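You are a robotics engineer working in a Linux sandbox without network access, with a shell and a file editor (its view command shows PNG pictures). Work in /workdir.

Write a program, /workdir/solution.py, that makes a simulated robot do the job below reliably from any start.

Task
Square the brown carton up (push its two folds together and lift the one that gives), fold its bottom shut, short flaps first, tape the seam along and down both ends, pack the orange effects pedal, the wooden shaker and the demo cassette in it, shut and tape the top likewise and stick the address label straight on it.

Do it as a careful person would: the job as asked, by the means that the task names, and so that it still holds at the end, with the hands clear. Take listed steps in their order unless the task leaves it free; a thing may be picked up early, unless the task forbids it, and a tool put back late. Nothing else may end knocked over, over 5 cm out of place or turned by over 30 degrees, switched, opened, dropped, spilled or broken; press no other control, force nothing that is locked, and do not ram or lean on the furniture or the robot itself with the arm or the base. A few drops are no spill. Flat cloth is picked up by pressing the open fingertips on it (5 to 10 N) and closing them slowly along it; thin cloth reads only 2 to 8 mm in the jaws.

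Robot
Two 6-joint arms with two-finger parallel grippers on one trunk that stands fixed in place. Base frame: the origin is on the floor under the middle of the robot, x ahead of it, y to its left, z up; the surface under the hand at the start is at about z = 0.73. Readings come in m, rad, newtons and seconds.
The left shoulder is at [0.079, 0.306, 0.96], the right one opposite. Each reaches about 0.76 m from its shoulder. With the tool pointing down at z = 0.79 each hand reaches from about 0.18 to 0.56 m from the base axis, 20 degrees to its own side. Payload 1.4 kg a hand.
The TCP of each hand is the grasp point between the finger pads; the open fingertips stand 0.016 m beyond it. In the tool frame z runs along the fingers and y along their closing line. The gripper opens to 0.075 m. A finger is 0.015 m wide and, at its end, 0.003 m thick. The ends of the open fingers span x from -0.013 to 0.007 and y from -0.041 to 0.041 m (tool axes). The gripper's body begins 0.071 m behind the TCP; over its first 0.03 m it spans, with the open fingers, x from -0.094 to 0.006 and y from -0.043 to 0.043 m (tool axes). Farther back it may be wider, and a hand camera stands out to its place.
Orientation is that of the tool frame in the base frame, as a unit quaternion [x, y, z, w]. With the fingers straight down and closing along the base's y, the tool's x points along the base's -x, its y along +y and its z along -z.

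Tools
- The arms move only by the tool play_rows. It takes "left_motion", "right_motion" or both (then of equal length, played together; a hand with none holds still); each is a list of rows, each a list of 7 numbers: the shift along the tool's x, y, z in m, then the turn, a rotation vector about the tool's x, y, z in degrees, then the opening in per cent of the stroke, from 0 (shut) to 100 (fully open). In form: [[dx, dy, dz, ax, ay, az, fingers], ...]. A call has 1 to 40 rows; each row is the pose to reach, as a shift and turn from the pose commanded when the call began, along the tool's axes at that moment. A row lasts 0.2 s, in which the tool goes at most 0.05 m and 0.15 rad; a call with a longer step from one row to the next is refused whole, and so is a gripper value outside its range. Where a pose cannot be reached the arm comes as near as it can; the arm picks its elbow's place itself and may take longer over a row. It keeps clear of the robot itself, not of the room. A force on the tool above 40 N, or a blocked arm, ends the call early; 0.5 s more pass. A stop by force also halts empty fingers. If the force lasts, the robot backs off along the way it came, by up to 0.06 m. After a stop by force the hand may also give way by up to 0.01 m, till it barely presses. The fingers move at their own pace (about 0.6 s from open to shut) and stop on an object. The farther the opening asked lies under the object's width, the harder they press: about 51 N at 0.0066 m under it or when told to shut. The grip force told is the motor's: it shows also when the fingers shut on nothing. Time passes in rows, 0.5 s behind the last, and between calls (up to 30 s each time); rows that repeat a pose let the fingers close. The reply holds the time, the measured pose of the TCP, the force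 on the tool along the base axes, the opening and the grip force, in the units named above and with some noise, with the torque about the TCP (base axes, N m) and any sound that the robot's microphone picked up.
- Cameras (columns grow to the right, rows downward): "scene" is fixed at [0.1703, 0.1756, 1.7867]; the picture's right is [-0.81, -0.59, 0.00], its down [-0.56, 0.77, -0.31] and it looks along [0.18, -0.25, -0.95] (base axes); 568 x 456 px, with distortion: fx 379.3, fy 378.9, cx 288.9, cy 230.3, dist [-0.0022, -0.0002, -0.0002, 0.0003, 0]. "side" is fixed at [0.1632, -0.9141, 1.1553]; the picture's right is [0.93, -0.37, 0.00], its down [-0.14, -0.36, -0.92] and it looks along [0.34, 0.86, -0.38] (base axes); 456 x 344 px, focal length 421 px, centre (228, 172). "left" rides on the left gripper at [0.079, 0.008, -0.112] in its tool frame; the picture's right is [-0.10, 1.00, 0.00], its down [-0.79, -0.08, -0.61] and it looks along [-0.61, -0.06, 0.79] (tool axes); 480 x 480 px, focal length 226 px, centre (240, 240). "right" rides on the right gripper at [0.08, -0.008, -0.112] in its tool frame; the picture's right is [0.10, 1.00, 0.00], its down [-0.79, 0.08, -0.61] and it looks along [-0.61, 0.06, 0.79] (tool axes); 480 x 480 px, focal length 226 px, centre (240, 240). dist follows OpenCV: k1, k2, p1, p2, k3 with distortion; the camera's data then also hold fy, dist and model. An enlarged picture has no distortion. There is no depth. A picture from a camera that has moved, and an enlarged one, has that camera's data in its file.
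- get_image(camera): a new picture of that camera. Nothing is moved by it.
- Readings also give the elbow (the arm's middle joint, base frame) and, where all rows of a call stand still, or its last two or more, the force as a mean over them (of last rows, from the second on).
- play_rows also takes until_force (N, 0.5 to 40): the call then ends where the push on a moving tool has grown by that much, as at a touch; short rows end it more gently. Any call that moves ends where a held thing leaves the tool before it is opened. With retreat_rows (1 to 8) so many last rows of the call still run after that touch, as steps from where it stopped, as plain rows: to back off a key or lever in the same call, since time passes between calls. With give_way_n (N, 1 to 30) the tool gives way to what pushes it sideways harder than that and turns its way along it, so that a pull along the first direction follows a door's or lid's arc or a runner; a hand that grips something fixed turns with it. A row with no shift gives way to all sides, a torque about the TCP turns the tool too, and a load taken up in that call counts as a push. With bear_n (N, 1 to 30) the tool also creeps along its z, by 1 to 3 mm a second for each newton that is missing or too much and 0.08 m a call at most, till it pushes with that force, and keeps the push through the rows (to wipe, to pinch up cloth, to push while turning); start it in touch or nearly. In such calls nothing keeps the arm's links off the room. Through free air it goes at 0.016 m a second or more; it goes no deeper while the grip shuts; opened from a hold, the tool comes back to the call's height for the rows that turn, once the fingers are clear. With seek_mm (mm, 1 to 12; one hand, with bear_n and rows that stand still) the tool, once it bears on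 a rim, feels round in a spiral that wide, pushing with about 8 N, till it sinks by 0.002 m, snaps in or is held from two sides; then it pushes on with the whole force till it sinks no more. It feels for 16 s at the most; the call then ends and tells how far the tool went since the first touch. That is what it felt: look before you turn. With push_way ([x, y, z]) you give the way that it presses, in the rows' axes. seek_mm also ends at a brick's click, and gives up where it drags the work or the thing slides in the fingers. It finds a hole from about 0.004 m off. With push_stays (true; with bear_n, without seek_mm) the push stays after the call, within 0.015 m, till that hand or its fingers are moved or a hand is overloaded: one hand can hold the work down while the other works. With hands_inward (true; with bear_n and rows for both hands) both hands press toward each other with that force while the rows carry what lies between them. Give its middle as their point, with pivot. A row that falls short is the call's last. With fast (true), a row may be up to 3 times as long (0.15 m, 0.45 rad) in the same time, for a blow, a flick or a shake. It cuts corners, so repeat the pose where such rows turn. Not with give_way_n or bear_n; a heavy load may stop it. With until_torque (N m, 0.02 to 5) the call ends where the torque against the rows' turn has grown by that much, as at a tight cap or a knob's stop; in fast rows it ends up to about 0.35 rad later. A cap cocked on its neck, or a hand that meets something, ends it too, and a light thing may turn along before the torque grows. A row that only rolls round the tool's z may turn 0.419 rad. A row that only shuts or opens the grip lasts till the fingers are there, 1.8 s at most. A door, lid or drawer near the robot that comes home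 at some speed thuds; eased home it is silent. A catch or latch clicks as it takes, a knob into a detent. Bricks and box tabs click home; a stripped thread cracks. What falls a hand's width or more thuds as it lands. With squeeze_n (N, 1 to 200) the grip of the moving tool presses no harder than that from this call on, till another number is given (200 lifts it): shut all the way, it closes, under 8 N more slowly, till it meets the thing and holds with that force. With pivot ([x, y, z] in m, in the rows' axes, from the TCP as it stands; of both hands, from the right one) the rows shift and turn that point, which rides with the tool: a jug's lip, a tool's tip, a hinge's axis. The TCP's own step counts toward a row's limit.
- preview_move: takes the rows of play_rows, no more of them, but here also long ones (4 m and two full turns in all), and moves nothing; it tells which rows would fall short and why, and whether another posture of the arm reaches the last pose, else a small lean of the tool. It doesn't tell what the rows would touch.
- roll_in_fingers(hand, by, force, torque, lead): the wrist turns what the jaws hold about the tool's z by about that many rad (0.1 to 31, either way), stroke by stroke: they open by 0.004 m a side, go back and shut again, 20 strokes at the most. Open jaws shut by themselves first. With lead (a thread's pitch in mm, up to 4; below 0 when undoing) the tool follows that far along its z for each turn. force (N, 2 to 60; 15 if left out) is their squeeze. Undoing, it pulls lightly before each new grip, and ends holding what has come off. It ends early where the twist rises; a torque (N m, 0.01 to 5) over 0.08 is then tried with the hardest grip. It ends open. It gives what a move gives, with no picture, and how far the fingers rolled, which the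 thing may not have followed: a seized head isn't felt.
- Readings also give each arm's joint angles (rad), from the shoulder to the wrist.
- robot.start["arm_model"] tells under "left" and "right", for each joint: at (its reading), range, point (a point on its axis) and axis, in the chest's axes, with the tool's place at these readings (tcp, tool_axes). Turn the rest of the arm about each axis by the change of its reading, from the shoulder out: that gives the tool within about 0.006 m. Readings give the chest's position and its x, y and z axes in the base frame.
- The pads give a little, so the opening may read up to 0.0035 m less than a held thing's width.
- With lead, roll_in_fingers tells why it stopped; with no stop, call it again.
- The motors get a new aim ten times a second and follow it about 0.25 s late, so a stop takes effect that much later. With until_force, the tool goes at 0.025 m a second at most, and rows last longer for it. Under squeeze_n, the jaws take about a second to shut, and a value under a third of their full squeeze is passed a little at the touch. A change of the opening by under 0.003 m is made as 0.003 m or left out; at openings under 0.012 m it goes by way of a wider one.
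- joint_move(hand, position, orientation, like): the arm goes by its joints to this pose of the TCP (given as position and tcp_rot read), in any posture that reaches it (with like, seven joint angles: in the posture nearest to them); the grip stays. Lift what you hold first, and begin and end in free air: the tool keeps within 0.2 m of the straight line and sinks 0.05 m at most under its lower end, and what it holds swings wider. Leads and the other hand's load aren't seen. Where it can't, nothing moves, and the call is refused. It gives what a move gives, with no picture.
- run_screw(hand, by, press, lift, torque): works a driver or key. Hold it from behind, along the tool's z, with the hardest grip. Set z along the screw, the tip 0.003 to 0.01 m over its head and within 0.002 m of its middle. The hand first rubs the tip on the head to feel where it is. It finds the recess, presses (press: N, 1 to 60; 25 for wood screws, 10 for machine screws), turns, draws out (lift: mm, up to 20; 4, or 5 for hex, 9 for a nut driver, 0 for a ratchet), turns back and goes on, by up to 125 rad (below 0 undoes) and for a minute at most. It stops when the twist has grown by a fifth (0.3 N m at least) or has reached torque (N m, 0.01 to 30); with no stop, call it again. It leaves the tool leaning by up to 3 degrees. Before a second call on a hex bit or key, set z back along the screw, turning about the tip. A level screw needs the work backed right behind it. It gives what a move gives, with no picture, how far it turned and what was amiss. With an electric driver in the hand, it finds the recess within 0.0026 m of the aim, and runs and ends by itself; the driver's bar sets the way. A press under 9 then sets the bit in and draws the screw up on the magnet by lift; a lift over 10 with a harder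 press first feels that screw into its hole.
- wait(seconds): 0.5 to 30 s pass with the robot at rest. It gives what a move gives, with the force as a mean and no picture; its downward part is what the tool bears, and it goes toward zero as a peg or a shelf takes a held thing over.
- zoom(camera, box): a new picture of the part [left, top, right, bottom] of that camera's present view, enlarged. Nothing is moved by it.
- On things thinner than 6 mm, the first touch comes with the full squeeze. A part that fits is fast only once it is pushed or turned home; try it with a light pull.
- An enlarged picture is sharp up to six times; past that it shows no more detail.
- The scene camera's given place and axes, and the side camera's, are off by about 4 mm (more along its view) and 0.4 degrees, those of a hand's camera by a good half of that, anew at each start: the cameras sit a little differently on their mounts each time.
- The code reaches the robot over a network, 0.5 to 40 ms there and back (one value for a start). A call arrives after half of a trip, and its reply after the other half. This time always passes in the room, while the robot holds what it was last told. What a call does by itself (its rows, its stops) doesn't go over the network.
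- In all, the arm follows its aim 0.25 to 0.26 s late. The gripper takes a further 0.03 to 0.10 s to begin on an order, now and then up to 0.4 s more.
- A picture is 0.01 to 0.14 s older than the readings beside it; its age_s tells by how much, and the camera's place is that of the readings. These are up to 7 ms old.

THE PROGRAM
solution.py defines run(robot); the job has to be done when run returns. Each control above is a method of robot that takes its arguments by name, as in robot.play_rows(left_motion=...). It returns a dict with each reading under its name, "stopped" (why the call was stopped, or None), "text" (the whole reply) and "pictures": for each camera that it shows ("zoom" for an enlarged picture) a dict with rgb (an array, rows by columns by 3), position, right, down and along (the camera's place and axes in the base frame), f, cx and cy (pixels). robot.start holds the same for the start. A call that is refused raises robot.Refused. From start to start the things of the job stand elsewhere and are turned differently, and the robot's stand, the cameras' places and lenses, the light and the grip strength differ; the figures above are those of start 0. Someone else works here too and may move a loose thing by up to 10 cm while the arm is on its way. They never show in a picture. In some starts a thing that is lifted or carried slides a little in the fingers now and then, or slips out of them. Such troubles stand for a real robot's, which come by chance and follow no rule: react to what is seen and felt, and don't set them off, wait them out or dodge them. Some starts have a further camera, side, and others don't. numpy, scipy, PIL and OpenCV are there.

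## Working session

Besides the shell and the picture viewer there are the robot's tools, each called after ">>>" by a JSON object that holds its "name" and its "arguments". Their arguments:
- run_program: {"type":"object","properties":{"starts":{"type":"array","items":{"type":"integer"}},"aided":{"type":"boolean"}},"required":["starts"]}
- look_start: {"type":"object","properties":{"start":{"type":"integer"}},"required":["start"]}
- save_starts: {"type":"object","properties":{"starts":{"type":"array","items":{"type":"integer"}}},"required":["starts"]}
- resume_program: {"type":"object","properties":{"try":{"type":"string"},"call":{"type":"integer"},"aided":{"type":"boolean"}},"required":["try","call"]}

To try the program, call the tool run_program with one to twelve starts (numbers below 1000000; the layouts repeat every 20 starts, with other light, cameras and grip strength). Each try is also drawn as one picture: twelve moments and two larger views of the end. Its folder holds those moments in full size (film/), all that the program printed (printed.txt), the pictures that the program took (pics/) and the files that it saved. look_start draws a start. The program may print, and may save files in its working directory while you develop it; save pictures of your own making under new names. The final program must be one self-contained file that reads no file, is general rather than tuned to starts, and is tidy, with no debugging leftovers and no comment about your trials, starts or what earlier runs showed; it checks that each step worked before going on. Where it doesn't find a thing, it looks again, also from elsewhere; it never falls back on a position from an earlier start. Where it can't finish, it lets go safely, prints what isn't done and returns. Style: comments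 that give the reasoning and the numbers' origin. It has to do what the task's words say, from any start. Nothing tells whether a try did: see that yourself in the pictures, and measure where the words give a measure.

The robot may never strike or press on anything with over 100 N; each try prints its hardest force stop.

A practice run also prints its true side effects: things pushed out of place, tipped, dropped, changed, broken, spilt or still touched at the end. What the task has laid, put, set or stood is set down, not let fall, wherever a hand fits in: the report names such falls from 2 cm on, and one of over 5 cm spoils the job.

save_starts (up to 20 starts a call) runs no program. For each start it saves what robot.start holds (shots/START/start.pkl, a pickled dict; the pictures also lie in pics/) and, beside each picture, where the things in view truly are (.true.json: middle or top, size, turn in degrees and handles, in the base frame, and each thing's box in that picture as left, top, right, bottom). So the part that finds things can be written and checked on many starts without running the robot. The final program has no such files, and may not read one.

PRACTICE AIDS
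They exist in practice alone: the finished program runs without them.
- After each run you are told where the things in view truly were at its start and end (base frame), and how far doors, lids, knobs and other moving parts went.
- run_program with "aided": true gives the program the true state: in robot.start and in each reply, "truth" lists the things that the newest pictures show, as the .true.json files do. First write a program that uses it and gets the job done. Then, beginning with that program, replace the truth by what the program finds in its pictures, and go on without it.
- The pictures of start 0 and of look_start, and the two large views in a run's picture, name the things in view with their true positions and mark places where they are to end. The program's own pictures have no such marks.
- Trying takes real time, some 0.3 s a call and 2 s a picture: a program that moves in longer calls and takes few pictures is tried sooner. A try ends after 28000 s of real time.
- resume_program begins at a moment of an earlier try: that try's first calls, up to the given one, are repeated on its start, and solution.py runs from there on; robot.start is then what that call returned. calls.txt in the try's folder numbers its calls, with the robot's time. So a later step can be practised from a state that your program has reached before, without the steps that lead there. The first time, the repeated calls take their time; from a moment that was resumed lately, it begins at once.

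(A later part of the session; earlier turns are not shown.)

```bash
cd /workdir; cat src/a_base.py src/b_body.py src/c_space.py
```

```text
import copy
import itertools
import re

import cv2
import numpy as np
from scipy import ndimage, optimize
from scipy.spatial import KDTree
from scipy.spatial.transform import Rotation

UP = np.array([0.0, 0.0, 1.0])
DEG = np.pi / 180
HANDS = ("left", "right")
BENCH = 0.73  # the bench's top. The arms are calibrated against it, so it is exact in the frame used here.
LAG = 0.09  # how far a hand may lag its command: from 0.1 m on, the robot takes the arm for blocked


class Failed(Exception):
    """A step did not work and could not be put right."""


class Cramped(Failed):
    """The hands have no room for a step where the carton is."""


class Slipped(Failed):
    """What a hand held has left it."""


def vec(*values):
    return np.array(values, float)


def xyz(x, y, z):
    """Points from coordinates, each a number or an array."""
    return np.stack(np.broadcast_arrays(x, y, z), -1).astype(float)


def dot(a, b):
    return np.sum(a * b, axis=-1)


def unit(v):
    v = np.asarray(v, float)
    return v / np.linalg.norm(v, axis=-1, keepdims=True)


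def turn(axis, degrees):
    """Rotation matrices about an axis; `degrees` may be an array."""
    return Rotation.from_rotvec(unit(axis) * np.asarray(degrees, float)[..., None] * DEG).as_matrix()


def rotvec(matrix):
    return Rotation.from_matrix(matrix).as_rotvec()


def sin(degrees):
    return np.sin(np.asarray(degrees) * DEG)


def cos(degrees):
    return np.cos(np.asarray(degrees) * DEG)


def heading(degrees):
    return np.stack([cos(degrees), sin(degrees), 0 * cos(degrees)], -1)


def bearing(v):
    return np.arctan2(v[..., 1], v[..., 0]) / DEG


def wrap(degrees, period=360.0):
    return (degrees + period / 2) % period - period / 2


class Pose:
    """A rigid frame, or a stack of them: origin p and axes R (as columns)."""

    def __init__(self, p=(0, 0, 0), R=None):
        p, R = np.array(p, float), np.eye(3) if R is None else np.array(R, float)
        self.p, self.R = p + 0 * R[..., 0], R + 0 * p[..., None]

    @staticmethod
    def stack(poses):
        return Pose([pose.p for pose in poses], [pose.R for pose in poses])

    def __getitem__(self, index):
        return Pose(self.p[index], self.R[index])

    def __mul__(self, other):
        return Pose(self.p + (self.R @ other.p[..., None])[..., 0], self.R @ other.R)

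    def __call__(self, *point):
        """Points given in this frame, in the parent frame."""
        points = np.asarray(point[0] if len(point) == 1 else point, float)
        origin = self.p[..., None, :] if self.p.ndim > 1 and points.ndim > 1 else self.p
        return points @ self.R.swapaxes(-1, -2) + origin

    def inv(self):
        back = self.R.swapaxes(-1, -2)
        return Pose(-(back @ self.p[..., None])[..., 0], back)

    def moved(self, shift):
        return Pose(self.p + shift, self.R)

    def turned(self, axis, degrees, about=None):
        about = self.p if about is None else about
        R = turn(axis, degrees)
        return Pose(about + R @ (self.p - about), R @ self.R)

    def toward(self, other, share):
        part = Rotation.from_rotvec(share * rotvec(other.R @ self.R.T)).as_matrix()
        return Pose(self.p + share * (other.p - self.p), part @ self.R)

    def gap(self, other):
        """Distance (m) and angle (rad) to another pose."""
        return np.linalg.norm(other.p - self.p, axis=-1), np.linalg.norm(rotvec(other.R @ self.R.T), axis=-1)


def flat_pose(x, y, degrees):
    return Pose(xyz(x, y, BENCH), turn(UP, degrees))


def slight(error, about):
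    """The motion by a shift and a rotation vector (six numbers) about a point."""
    return Pose(about + error[:3], Rotation.from_rotvec(error[3:]).as_matrix()) * Pose(-about)


def aim(along, camera_side):
    """Tool axes with the fingers along `along` and the camera (tool x) toward `camera_side`."""
    z = unit(along)
    x = unit(camera_side - z * dot(camera_side, z)[..., None])
    return np.stack([x, np.cross(z, x), z + 0 * x], -1)


def grid(*axes):
    """Every combination of these values, as one array for each."""
    return [values.ravel() for values in np.meshgrid(*map(np.atleast_1d, axes), indexing="ij")]


class Kinematics:
    """One arm's geometry, read from robot.start["arm_model"], for its six real joints.

    The arm is a yaw joint, three pitch joints in one plane, a wrist yaw and a roll,
    so a pose can be solved in closed form. All methods take stacks too.
    """

    REAL = [0, 1, 3, 4, 5, 6]
    STIFFNESS = vec(80, 80, 80, 10, 10, 10)  # N m/rad: reported joint torque over joint lag

    def __init__(self, model, chest):
        self.zero = np.array(model["at"])[self.REAL]
        self.low, self.high = np.array(model["range"])[self.REAL].T
        self.points = chest(np.array(model["point"])[self.REAL])
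        self.axes = unit(np.array(model["axis"])[self.REAL] @ chest.R.T)
        self.tool = chest * Pose(model["tcp"], Rotation.from_matrix(np.array(model["tool_axes"]).T).as_matrix())
        base, shoulder, elbow, pitch, yaw, roll = self.points
        self.base = vec(base[0], base[1], shoulder[2])
        self.mirror = np.sign(self.axes[0, 2])
        self.offset = np.linalg.norm(shoulder - self.base)
        self.upper, self.fore = np.linalg.norm(elbow - shoulder), np.linalg.norm(pitch - elbow)
        outward = np.cross(self.axes[1], UP)
        self.crank = np.arctan2((pitch - elbow) @ outward, (pitch - elbow)[2]) - self.zero[1] - self.zero[2]
        wrist = roll + self.axes[5] * ((yaw - roll) @ self.axes[5])
        self.link = np.linalg.norm(wrist - pitch)
        self.wrist = self.tool.inv()(wrist)
        self.offsets, self.mount = np.zeros(6), Pose()

    def corrected(self, error):
        """This arm with its joints' zeros off by error[:6] and its base moved by error[6:]."""
        arm = copy.copy(self)
        arm.offsets, arm.mount = error[:6], slight(error[6:], self.base)
        return arm

    def chain(self, q):
        """The tool's pose, and a point on and the direction of each joint's axis."""
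        angles = (np.asarray(q) + self.offsets - self.zero) / DEG
        none = 0 * angles[..., :1]
        frame = Pose(self.mount.p + none, self.mount.R + none[..., None])
        points, axes = [], []
        for i, (point, axis) in enumerate(zip(self.points, self.axes)):
            points.append(frame(point))
            axes.append(frame.R @ axis)
            R = frame.R @ turn(axis, angles[..., i])
            frame = Pose(points[-1] - R @ point, R)
        return frame * self.tool, np.stack(points, -2), np.stack(axes, -2)

    def solve(self, goal):
        """Joint angles for a pose, and how far the nearest joint is from its stop (rad; below 0: out of reach)."""
        goal = self.mount.inv() * goal
        w = goal(self.wrist) - self.base
        radius = np.hypot(w[..., 0], w[..., 1])
        out, side = heading(bearing(w)), heading(bearing(w) + 90)
        x, z = goal.R[..., 0], goal.R[..., 2]
        pitch = np.arctan2(dot(z, out), z[..., 2]) % (2 * np.pi)
        r, h = radius - self.offset - self.link * np.sin(pitch), w[..., 2] - self.link * np.cos(pitch)
        reach = np.hypot(r, h)
        cosine = (reach ** 2 - self.upper ** 2 - self.fore ** 2) / (2 * self.upper * self.fore)
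        bend = np.arccos(np.clip(cosine, -1, 1))
        shoulder = np.arctan2(r, h) - np.arctan2(self.fore * np.sin(bend), self.upper + self.fore * np.cos(bend))
        elbow = bend - self.crank
        normal = out * np.cos(pitch)[..., None] - UP * np.sin(pitch)[..., None]
        q = np.stack([self.mirror * bearing(w) * DEG, shoulder, elbow, pitch - shoulder - elbow,
                      np.arccos(np.clip(self.mirror * dot(z, side), -1, 1)),
                      self.mirror * np.arctan2(dot(np.cross(normal, x), z), dot(normal, x))], -1) - self.offsets
        # A stretched elbow counts as a stop too: 0.3 rad of bend is 6 mm short of full reach.
        stretch = np.where(cosine < 1, bend - 0.3, -0.3 - 5 * (reach - self.upper - self.fore))
        return q, np.minimum(np.minimum(q - self.low, self.high - q).min(-1), stretch)

    def pushing(self, pose, *loads):
        """The command that leaves the soft joints at `pose` while they exert each (force, point) of `loads`."""
        q = self.solve(pose)[0]
        reached, points, axes = self.chain(q)
        torque = sum(dot(np.cross(axes, at[..., None, :] - points), force[..., None, :]) for force, at in loads)
        return self.chain(q + torque / self.STIFFNESS)[0] * reached.inv() * pose

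    def strength(self, pose):
        """How hard the fingers can press down at a pose."""
        return 10 * LAG / np.linalg.norm(self.pushing(pose, (-10 * UP, pose.p)).p - pose.p, axis=-1)
from a_base import *

# Each hand's camera in its tool frame, from the robot's description.
CAMERA = {hand: Pose((0.0795, 0.008 * side, -0.112), aim(vec(-0.61, -0.06 * side, 0.79), vec(-0.1 * side, 1, 0)))
          for hand, side in zip(HANDS, (1, -1))}


class View:
    """A picture with its camera: maps between pixels and the base frame."""

    def __init__(self, data, correction=Pose()):
        self.rgb = np.ascontiguousarray(data["rgb"])
        self.size = vec(*self.rgb.shape[1::-1])
        self.given = Pose(data["position"], aim(data["along"], np.array(data["right"], float)))
        self.pose = correction * self.given
        self.f = vec(data["f"], data.get("fy", data["f"]))
        self.c = vec(data["cx"], data["cy"])
        self.dist = np.array(data.get("dist", np.zeros(5)), float)

    def pixel(self, points):
        d = (points - self.pose.p) @ self.pose.R
        xy = d[..., :2] / np.maximum(d[..., 2:], 1e-3)
        if self.dist.any():
            k1, k2, p1, p2, k3 = self.dist
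            x, y = xy[..., 0], xy[..., 1]
            r2 = np.minimum(x * x + y * y, 1.5)
            radial = 1 + r2 * (k1 + r2 * (k2 + r2 * k3))
            xy = np.stack([x * radial + 2 * p1 * x * y + p2 * (r2 + 2 * x * x),
                           y * radial + p1 * (r2 + 2 * y * y) + 2 * p2 * x * y], -1)
        return xy * self.f + self.c - 0.5

    def ray(self, pixels):
        xy = (np.asarray(pixels, float) + 0.5 - self.c) / self.f
        if self.dist.any():
            xy = cv2.undistortPoints(xy.reshape(-1, 1, 2), np.eye(3), self.dist).reshape(xy.shape)
        return np.concatenate([xy, np.ones_like(xy[..., :1])], -1) @ self.pose.R.T

    def hit(self, pixels, z):
        """Where the pixels' rays meet the level z."""
        d = self.ray(pixels)
        return self.pose.p + d * ((z - self.pose.p[2]) / d[..., 2:])


class Body:
    """The robot's controls in absolute, corrected poses. Keeps track of the commanded pose of each hand.

    `read` is each arm as its motors tell it, `arm` as it truly is; they are alike until the calibration.
    """

    def __init__(self, robot):
        self.robot = robot
        self.state = dict(robot.start)
        chest = Pose(self.state["chest position"], np.array(self.state["chest axes"]).T)
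        self.read = {h: Kinematics(robot.start["arm_model"][h], chest) for h in HANDS}
        self.arm = dict(self.read)
        self.mounts = {camera: Pose() for camera in HANDS + ("scene",)}  # how each camera is off
        self.cmd = {h: self.pose(h) for h in HANDS}
        self.grip = {h: 0.075 for h in HANDS}

    def call(self, name, **arguments):
        reply = getattr(self.robot, name)(**arguments)
        self.state.update(reply)
        return reply

    def joints(self, hand):
        return np.array(self.state[hand + "_joint angles"])[Kinematics.REAL]

    def correction(self, hand, q, mount=Pose()):
        """The motion from where the tool (or what is mounted on it) is read at these angles to where it is."""
        return self.arm[hand].chain(q)[0] * mount * self.read[hand].chain(q)[0].inv()

    def pose(self, hand):
        told = Pose(self.state[hand + "_position"], Rotation.from_quat(self.state[hand + "_tcp_rot"]).as_matrix())
        return self.correction(hand, self.joints(hand)) * told

    def force(self, hand):
        return np.array(self.state[hand + "_force"])

    def width(self, hand):
        return self.state[hand + "_grip_width"]

    def view(self, camera, data):
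        mount = self.mounts[camera]
        return View(data, self.correction(camera, self.joints(camera), mount) if camera in HANDS else mount)

    def wait(self, seconds=0.5):
        self.call("wait", seconds=seconds)

    def move(self, paths, speed=0.15, spin=35.0, hold=0, **options):
        """Lead the hands through their lists of poses (m/s, degrees/s); both keep in step.

        A number in a list is a new opening in m. Returns why the move was stopped, or None.
        """
        paths = {h: list(p) if isinstance(p, (list, tuple)) else [p] for h, p in paths.items()}
        now = {h: (self.cmd[h], self.grip[h]) for h in paths}
        rows = []
        for k in range(max(len(p) for p in paths.values())):
            goal, count = dict(now), 1
            for h, path in paths.items():
                if k < len(path) and isinstance(path[k], Pose):
                    goal[h] = (path[k], now[h][1])
                    far, angle = now[h][0].gap(path[k])
                    # A row lasts 0.2 s and may go 0.05 m and 0.15 rad, of which the correction may take a little.
                    count = max(count, int(np.ceil(max(far / min(0.2 * speed, 0.045),
                                                       angle / min(0.2 * spin * DEG, 0.135)) - 1e-6)))
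                elif k < len(path):
                    goal[h] = (now[h][0], float(np.clip(path[k], 0, 0.075)))
            rows += [{h: (now[h][0].toward(goal[h][0], i / count), goal[h][1]) for h in paths}
                     for i in range(1, count + 1)]
            now = goal
        rows += [now] * hold
        for first in range(0, len(rows), 40):
            stopped = self.play(rows[first:first + 40], options)
            if stopped:
                return stopped
        return None

    def glide(self, paths, **options):
        """A move that nothing should stop."""
        stopped = self.move(paths, **options)
        if stopped:
            raise (Slipped if "held thing" in stopped else Failed)(f"a move was stopped: {stopped}")

    def motions(self, rows):
        """Rows of {hand: (pose, opening)} as the robot takes them."""
        motions = {}
        for h in rows[0]:
            poses = Pose.stack([self.cmd[h]] + [row[h][0] for row in rows])
            told = self.correction(h, self.arm[h].solve(poses)[0]).inv() * poses
            steps = told[0].inv() * told[1:]
            openings = [row[h][1] / 0.00075 for row in rows]
            motions[h + "_motion"] = np.column_stack([steps.p, rotvec(steps.R) / DEG, np.clip(openings, 0, 100)]).tolist()
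        return motions

    def allowed(self, paths):
        """Whether the robot would let the hands go through these equally long lists of poses."""
        rows = [{h: (pose, self.grip[h]) for h, pose in zip(paths, poses)} for poses in zip(*paths.values())]
        return "fall short" not in self.robot.preview_move(**self.motions(rows))["text"]

    def play(self, rows, options):
        """Play up to 40 rows, and work out where the robot's commands have been left."""
        before = {h: self.pose(h) for h in HANDS}
        reply = self.call("play_rows", **self.motions(rows), **options)
        stopped = reply["stopped"]
        found = re.search(r"row (\d+)", stopped or "")
        last = min(int(found.group(1)), len(rows)) if found else len(rows)
        if stopped and "now the measured one" in reply["text"]:
            self.cmd = {h: self.pose(h) if h in rows[0] else before[h] for h in HANDS}
            self.grip.update({h: opening for h, (_, opening) in rows[last - 1].items()})
            return stopped
        for h in rows[0]:
            way, self.grip[h] = [self.cmd[h]] + [row[h][0] for row in rows], rows[last - 1][h][1]
            short = re.search(h + r" hand out of reach[^:]*: row ([\d, ]+) \(row \d+: the arm would meet[^;]*; short by ([\d.]+)", reply["text"])
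            missed = [int(row) for row in short.group(1).split(",")] if short else []
            if stopped:
                # The command is left on the stopped row's line, as far along as the tool got.
                k, line = last, way[last].p - way[last - 1].p
                share = np.clip((self.pose(h).p - way[k - 1].p) @ line / max(line @ line, 1e-8), -3, 1)
            elif last in missed:
                # Keeping clear of the robot itself, it stays behind on the first row that it couldn't finish.
                k = min(row for row in missed if set(range(row, last)) <= set(missed))
                share = max(1 - float(short.group(2)) / max(way[k - 1].gap(way[k])[0], 1e-4), 0) * (k == missed[0])
            else:
                k, share = last, 1.0
            self.cmd[h] = way[k] if share == 1 else way[k - 1].toward(way[k], float(share))
        return stopped
from b_body import *

TIP = 0.016  # the fingertips stand this far beyond the TCP
CUBE = np.array(list(itertools.product((-1.0, 1.0), repeat=3)))


def tipped(point, R):
    """The TCP pose that puts the fingertips' end at `point`."""
    return Pose(point - TIP * R[..., 2], R)


def by_tip(point, along, camera_side):
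    return tipped(point, aim(along, camera_side))


def hand_balls(opening):
    """The gripper as balls (x, y, z, radius) in the tool frame, for an opening in m. The fingertips come first."""
    balls = []
    # A finger is a wedge: flat on the camera's side, widening toward -x, thickening outward.
    for back, width, thick in ((0.003, 0.010, 0.003), (0.012, 0.020, 0.005), (0.024, 0.031, 0.007),
                               (0.038, 0.043, 0.013), (0.052, 0.056, 0.020), (0.066, 0.078, 0.026),
                               (0.082, 0.102, 0.030)):
        r = thick / 2
        balls += [(x, side * (opening / 2 + r), TIP - back, r) for side in (-1, 1)
                  for x in np.linspace(0.007 - r, 0.007 - width + r, 2 if back < 0.02 else 4)]
    balls += [(x, y, -0.088, 0.014) for x in (-0.007, -0.032, -0.057, -0.082) for y in (-0.03, 0.03)]
    balls += [(x, 0, -0.088, 0.014) for x in (-0.007, -0.044, -0.082)]
    balls += [(-0.08, 0, -0.11, 0.016)] + [(-0.044, 0, z, 0.031) for z in (-0.115, -0.14, -0.166)]
    balls += [(x, 0, -0.127, 0.010) for x in (0.0, 0.02, 0.04, 0.06)] + [(0.085, 0, -0.126, 0.022)]
    return np.array(balls)


# The robot keeps its hands off its own body by a coarser shape: these balls, and one of 74 mm round the wrist's pitch joint.
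# They were fitted to what preview_move refuses, which they miss by 8 mm at the most.
GUARD = np.array([(-0.027, 0, -0.038, 0.087), (-0.037, 0, -0.065, 0.096), (0.088, 0, -0.122, 0.045), (-0.043, 0, -0.162, 0.062)])


def sized(points, radii):
    return np.concatenate([points, np.broadcast_to(np.asarray(radii, float)[..., None], points.shape[:-1] + (1,))], -1)


def placed(balls, pose):
    return sized(pose(balls[:, :3]), balls[:, 3])


def arm_balls(arm, q, carried):
    """Balls in the base frame: first those `carried` in the tool frame, then the arm's links."""
    pose, points, _ = arm.chain(q)
    shoulder, elbow, pitch, yaw = (points[..., i, :] for i in (1, 2, 3, 4))
    wrist = pose(arm.wrist)
    motor = unit(yaw - wrist)  # the wrist yaw motor sits beside the hand, on its axis
    links = [(elbow + (pitch - elbow) * s, 0.045 - 0.008 * s) for s in np.linspace(0, 1, 7)]
    links += [(shoulder + (elbow - shoulder) * s, 0.04) for s in (0.5, 0.75)]
    links += [(wrist + motor * 0.055, 0.036), ((wrist + pitch) / 2 + motor * 0.045, 0.034)]
    links = sized(np.stack([p for p, _ in links], -2), [r for _, r in links])
    return np.concatenate([placed(carried, pose), links], -2)


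class Block:
    """A box that stands for a thing the arms must keep off."""

    def __init__(self, name, frame, size):
        self.name, self.frame, self.half = name, frame, np.array(size, float) / 2

    def distance(self, points):
        d = np.abs((points - self.frame.p) @ self.frame.R) - self.half
        outside = np.maximum(d, 0)
        return np.sqrt(dot(outside, outside)) + np.minimum(d.max(-1), 0)

    def corners(self):
        return self.frame(CUBE * self.half)

    def within(self, parent, name=None):
        """This block, given in the frame `parent`, in the frame that `parent` is given in."""
        return Block(name or self.name, parent * self.frame, 2 * self.half)

    def balls(self, radius):
        """The box's shell as balls of this radius, in the parent frame."""
        inner = np.maximum(self.half - 0.8 * radius, 0)
        axes = [np.linspace(-h, h, int(np.ceil(h / radius * 1.2)) + 1) for h in inner]
        points = xyz(*grid(*axes))
        return sized(self.frame(points[(np.abs(points) >= inner - 1e-9).any(-1)]), radius)


def span(xs, ys, zs, name=""):
    """The block between these limits."""
    limits = np.array([xs, ys, zs], float)
    return Block(name, Pose(limits.mean(1)), np.ptp(limits, axis=1))


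class Cloud:
    """Balls as an obstacle: the other arm and what it holds."""

    def __init__(self, name, balls):
        radii = np.ceil(balls[:, 3] / 0.004 - 0.25) * 0.004  # a few sizes, each with its search tree
        self.name, self.trees = name, [(KDTree(balls[radii == radius, :3]), radius) for radius in np.unique(radii)]

    def distance(self, points):
        return np.min([tree.query(points)[0] - radius for tree, radius in self.trees], 0)


def gaps(balls, obstacles):
    """Each ball's gap to the nearest obstacle, up to 0.1 m."""
    least = np.full(balls.shape[:-1], 0.1)
    flat = balls.reshape(-1, 4)
    low, high = flat[:, :3].min(0, initial=9), flat[:, :3].max(0, initial=-9)
    for thing in obstacles:
        if thing.distance((low + high) / 2) < np.linalg.norm(high - low) / 2 + 0.1:
            least = np.minimum(least, thing.distance(balls[..., :3]) - balls[..., 3])
    return least


def in_parts(function, *stacks, size=400):
    """A function's values for long stacks of arguments, taken a part at a time to spare the memory."""
    return np.concatenate([function(*(stack[k:k + size] for stack in stacks)) for k in range(0, len(stacks[0]), size)])


def clearance(balls, obstacles):
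    if balls.ndim == 3 and balls.size > 400000:
        return in_parts(lambda some: gaps(some, obstacles).min(-1), balls, size=1 + 100000 // balls.shape[1])
    return gaps(balls, obstacles).min(-1)


def orientations(most=70, step=10, rolls=24):
    """A grid of tool axes that lean up to `most` degrees from straight down."""
    leans = [turn(heading(azimuth), lean) for lean in np.arange(0, most + 1, step)
             for azimuth in np.linspace(0, 360, max(1, round(360 * sin(lean) / step)), endpoint=False)]
    upright = aim(-UP, heading(np.arange(rolls) * 360 / rolls))
    return (np.array(leans)[:, None] @ upright).reshape(-1, 3, 3)


def find_way(start, goal, free, low, high, rng):
    """A list of joint angles from start to goal with `free` straight moves between them (two growing trees)."""
    if free(start, goal):
        return [start, goal]
    trees = [([start], [None]), ([goal], [None])]
    for k in range(600):
        (nodes, parents), (others, _) = trees[k % 2], trees[1 - k % 2]
        middle = start + (goal - start) * rng.random()
        target = np.clip(middle + rng.normal(size=6) * vec(0.6, 0.6, 0.6, 0.6, 0.5, 0.6) * (0.5 + k / 200), low, high)
        near = int(np.linalg.norm(np.array(nodes) - target, axis=1).argmin())
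        step = target - nodes[near]
        new = nodes[near] + step * min(1, 0.6 / np.linalg.norm(step))
        if not free(nodes[near], new):
            continue
        nodes.append(new)
        parents.append(near)
        meet = int(np.linalg.norm(np.array(others) - new, axis=1).argmin())
        if free(new, others[meet]):
            halves = []
            for (points, links), i in zip(trees, (len(nodes) - 1, meet)[::1 - 2 * (k % 2)]):
                halves.append([])
                while i is not None:
                    halves[-1].append(points[i])
                    i = links[i]
            way = halves[0][::-1] + halves[1]
            short = [way[0]]
            while len(way) > 1:
                way = way[next(i for i in range(len(way) - 1, 0, -1) if i == 1 or free(way[0], way[i])):]
                short.append(way[0])
            return short
    return None


class Mover(Body):
    """A body that knows what stands around it and plans its moves."""

    def __init__(self, robot):
        super().__init__(robot)
        self.load = {h: np.zeros((0, 4)) for h in HANDS}  # what each hand holds, as balls in the tool frame
        self.rng = np.random.default_rng(0)
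        x, z = self.arm["left"].base[[0, 2]]
        # The plate that carries the arms, the mast between them and the arms' pedestals.
        self.trunk = [Block("plate", Pose((x - 0.045, 0, z - 0.07)), (0.23, 0.76, 0.03)),
                      Block("mast", Pose((x - 0.09, 0, z + 0.4)), (0.12, 0.12, 0.9))]
        self.trunk += [Block("pedestal", Pose(self.arm[h].base - 0.02 * UP), (0.08, 0.08, 0.12)) for h in HANDS]
        self.core = [span((-0.2, x + 0.078), (-0.412, 0.412), (0, z - 0.117))]  # what GUARD has to stay off
        self.core += [Block("pedestal", Pose(self.arm[h].base - 0.02 * UP), (0.055, 0.055, 0.09)) for h in HANDS]

    def carried(self, hand, opening=None):
        opening = self.grip[hand] if opening is None else opening
        return np.vstack([hand_balls(opening), self.load[hand]])

    def body_gap(self, hand, q):
        """How much nearer to its body the robot would let an arm come."""
        pose, points, _ = self.arm[hand].chain(q)
        return clearance(np.concatenate([placed(GUARD, pose), sized(points[..., 3:4, :], 0.074)], -2), self.core) - 0.004

    def guard(self, hand, command):
        """An arm as the robot takes it when it keeps the two apart: as commanded and read, fingers open, links 14 mm thicker.

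        That agrees with preview_move to about 15 mm.
        """
        balls = arm_balls(self.read[hand], self.arm[hand].solve(command)[0], hand_balls(0.075)[np.r_[0:48:3, 48:68]])
        balls[..., -11:, 3] += 0.014
        return balls

    def other(self, hand):
        """The other arm as an obstacle."""
        h = HANDS[hand == "left"]
        return Cloud(h + " arm", np.vstack([arm_balls(self.arm[h], self.joints(h), self.carried(h))[20:],
                                            placed(self.guard(h, self.cmd[h]), self.arm[hand].mount)]))

    def ease(self, hand, poses, far, near=(), opening=None):
        """How well poses suit the arm: 1 with 0.35 rad to every joint's stop and 3 cm of room, 0 at the limit.

        What the fingers work on is `near`: to that, the gap need only grow with the distance from their tips.
        """
        if poses.p.size > 3 * 800:
            return in_parts(lambda k: self.ease(hand, poses[k], far, near, opening), np.arange(len(poses.p)), size=800)
        q, margin = self.arm[hand].solve(poses)
        balls = arm_balls(self.arm[hand], q, self.carried(hand, opening))
        room = np.minimum(clearance(balls, list(far) + self.trunk), self.body_gap(hand, q)) / 0.03
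        back = np.linalg.norm(balls[..., 8:, :3] - poses(0, 0, TIP)[..., None, :], axis=-1)
        close = (gaps(balls[..., 8:, :], near) / np.minimum(0.3 * back, 0.025)).min(-1)
        return np.minimum(np.minimum(room, close), margin / 0.35)

    def travel(self, hand, goal, obstacles, speed=0.24):
        """Take a hand to a pose through free air, 3 cm clear of everything where its ends allow that."""
        arm, carried = self.arm[hand], self.carried(hand, max(self.width(hand), self.grip[hand]))
        obstacles = list(obstacles) + self.trunk + [self.other(hand)]
        (start, _), (end, margin) = arm.solve(self.cmd[hand]), arm.solve(goal)
        if margin < -0.02:
            raise Failed(f"the {hand} arm does not reach its goal")

        def room(q):
            return np.minimum(clearance(arm_balls(arm, q, carried), obstacles), self.body_gap(hand, q) + 0.01)

        ends = np.array([start, end])
        tight = room(ends)

        def between(a, b, step):
            return np.linspace(a, b, int(np.abs(b - a).max() / step) + 2)

        for wanted in (0.03, 0.015, 0.006):
            def free(a, b):
                q = between(a, b, 0.05)
                away = np.abs(q[:, None] - ends).max(-1)
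                need = np.minimum((tight - 0.003 + 0.06 * away).min(-1), wanted)
                return (room(q) >= need).all()

            way = find_way(start, end, free, arm.low + 0.05, arm.high - 0.05, self.rng)
            if way:
                break
        else:
            raise Failed(f"no free way for the {hand} arm")
        fine = arm.chain(np.vstack([between(a, b, 0.01)[1:] for a, b in zip(way, way[1:])]))[0]
        poses = [self.cmd[hand]]
        for k in range(1, len(fine.p)):
            far, angle = poses[-1].gap(fine[k])
            if far > 0.2 * speed or angle > 0.14:
                poses.append(fine[k - 1])
        self.glide({hand: poses[1:] + [goal]}, speed=0.25, spin=42)
```

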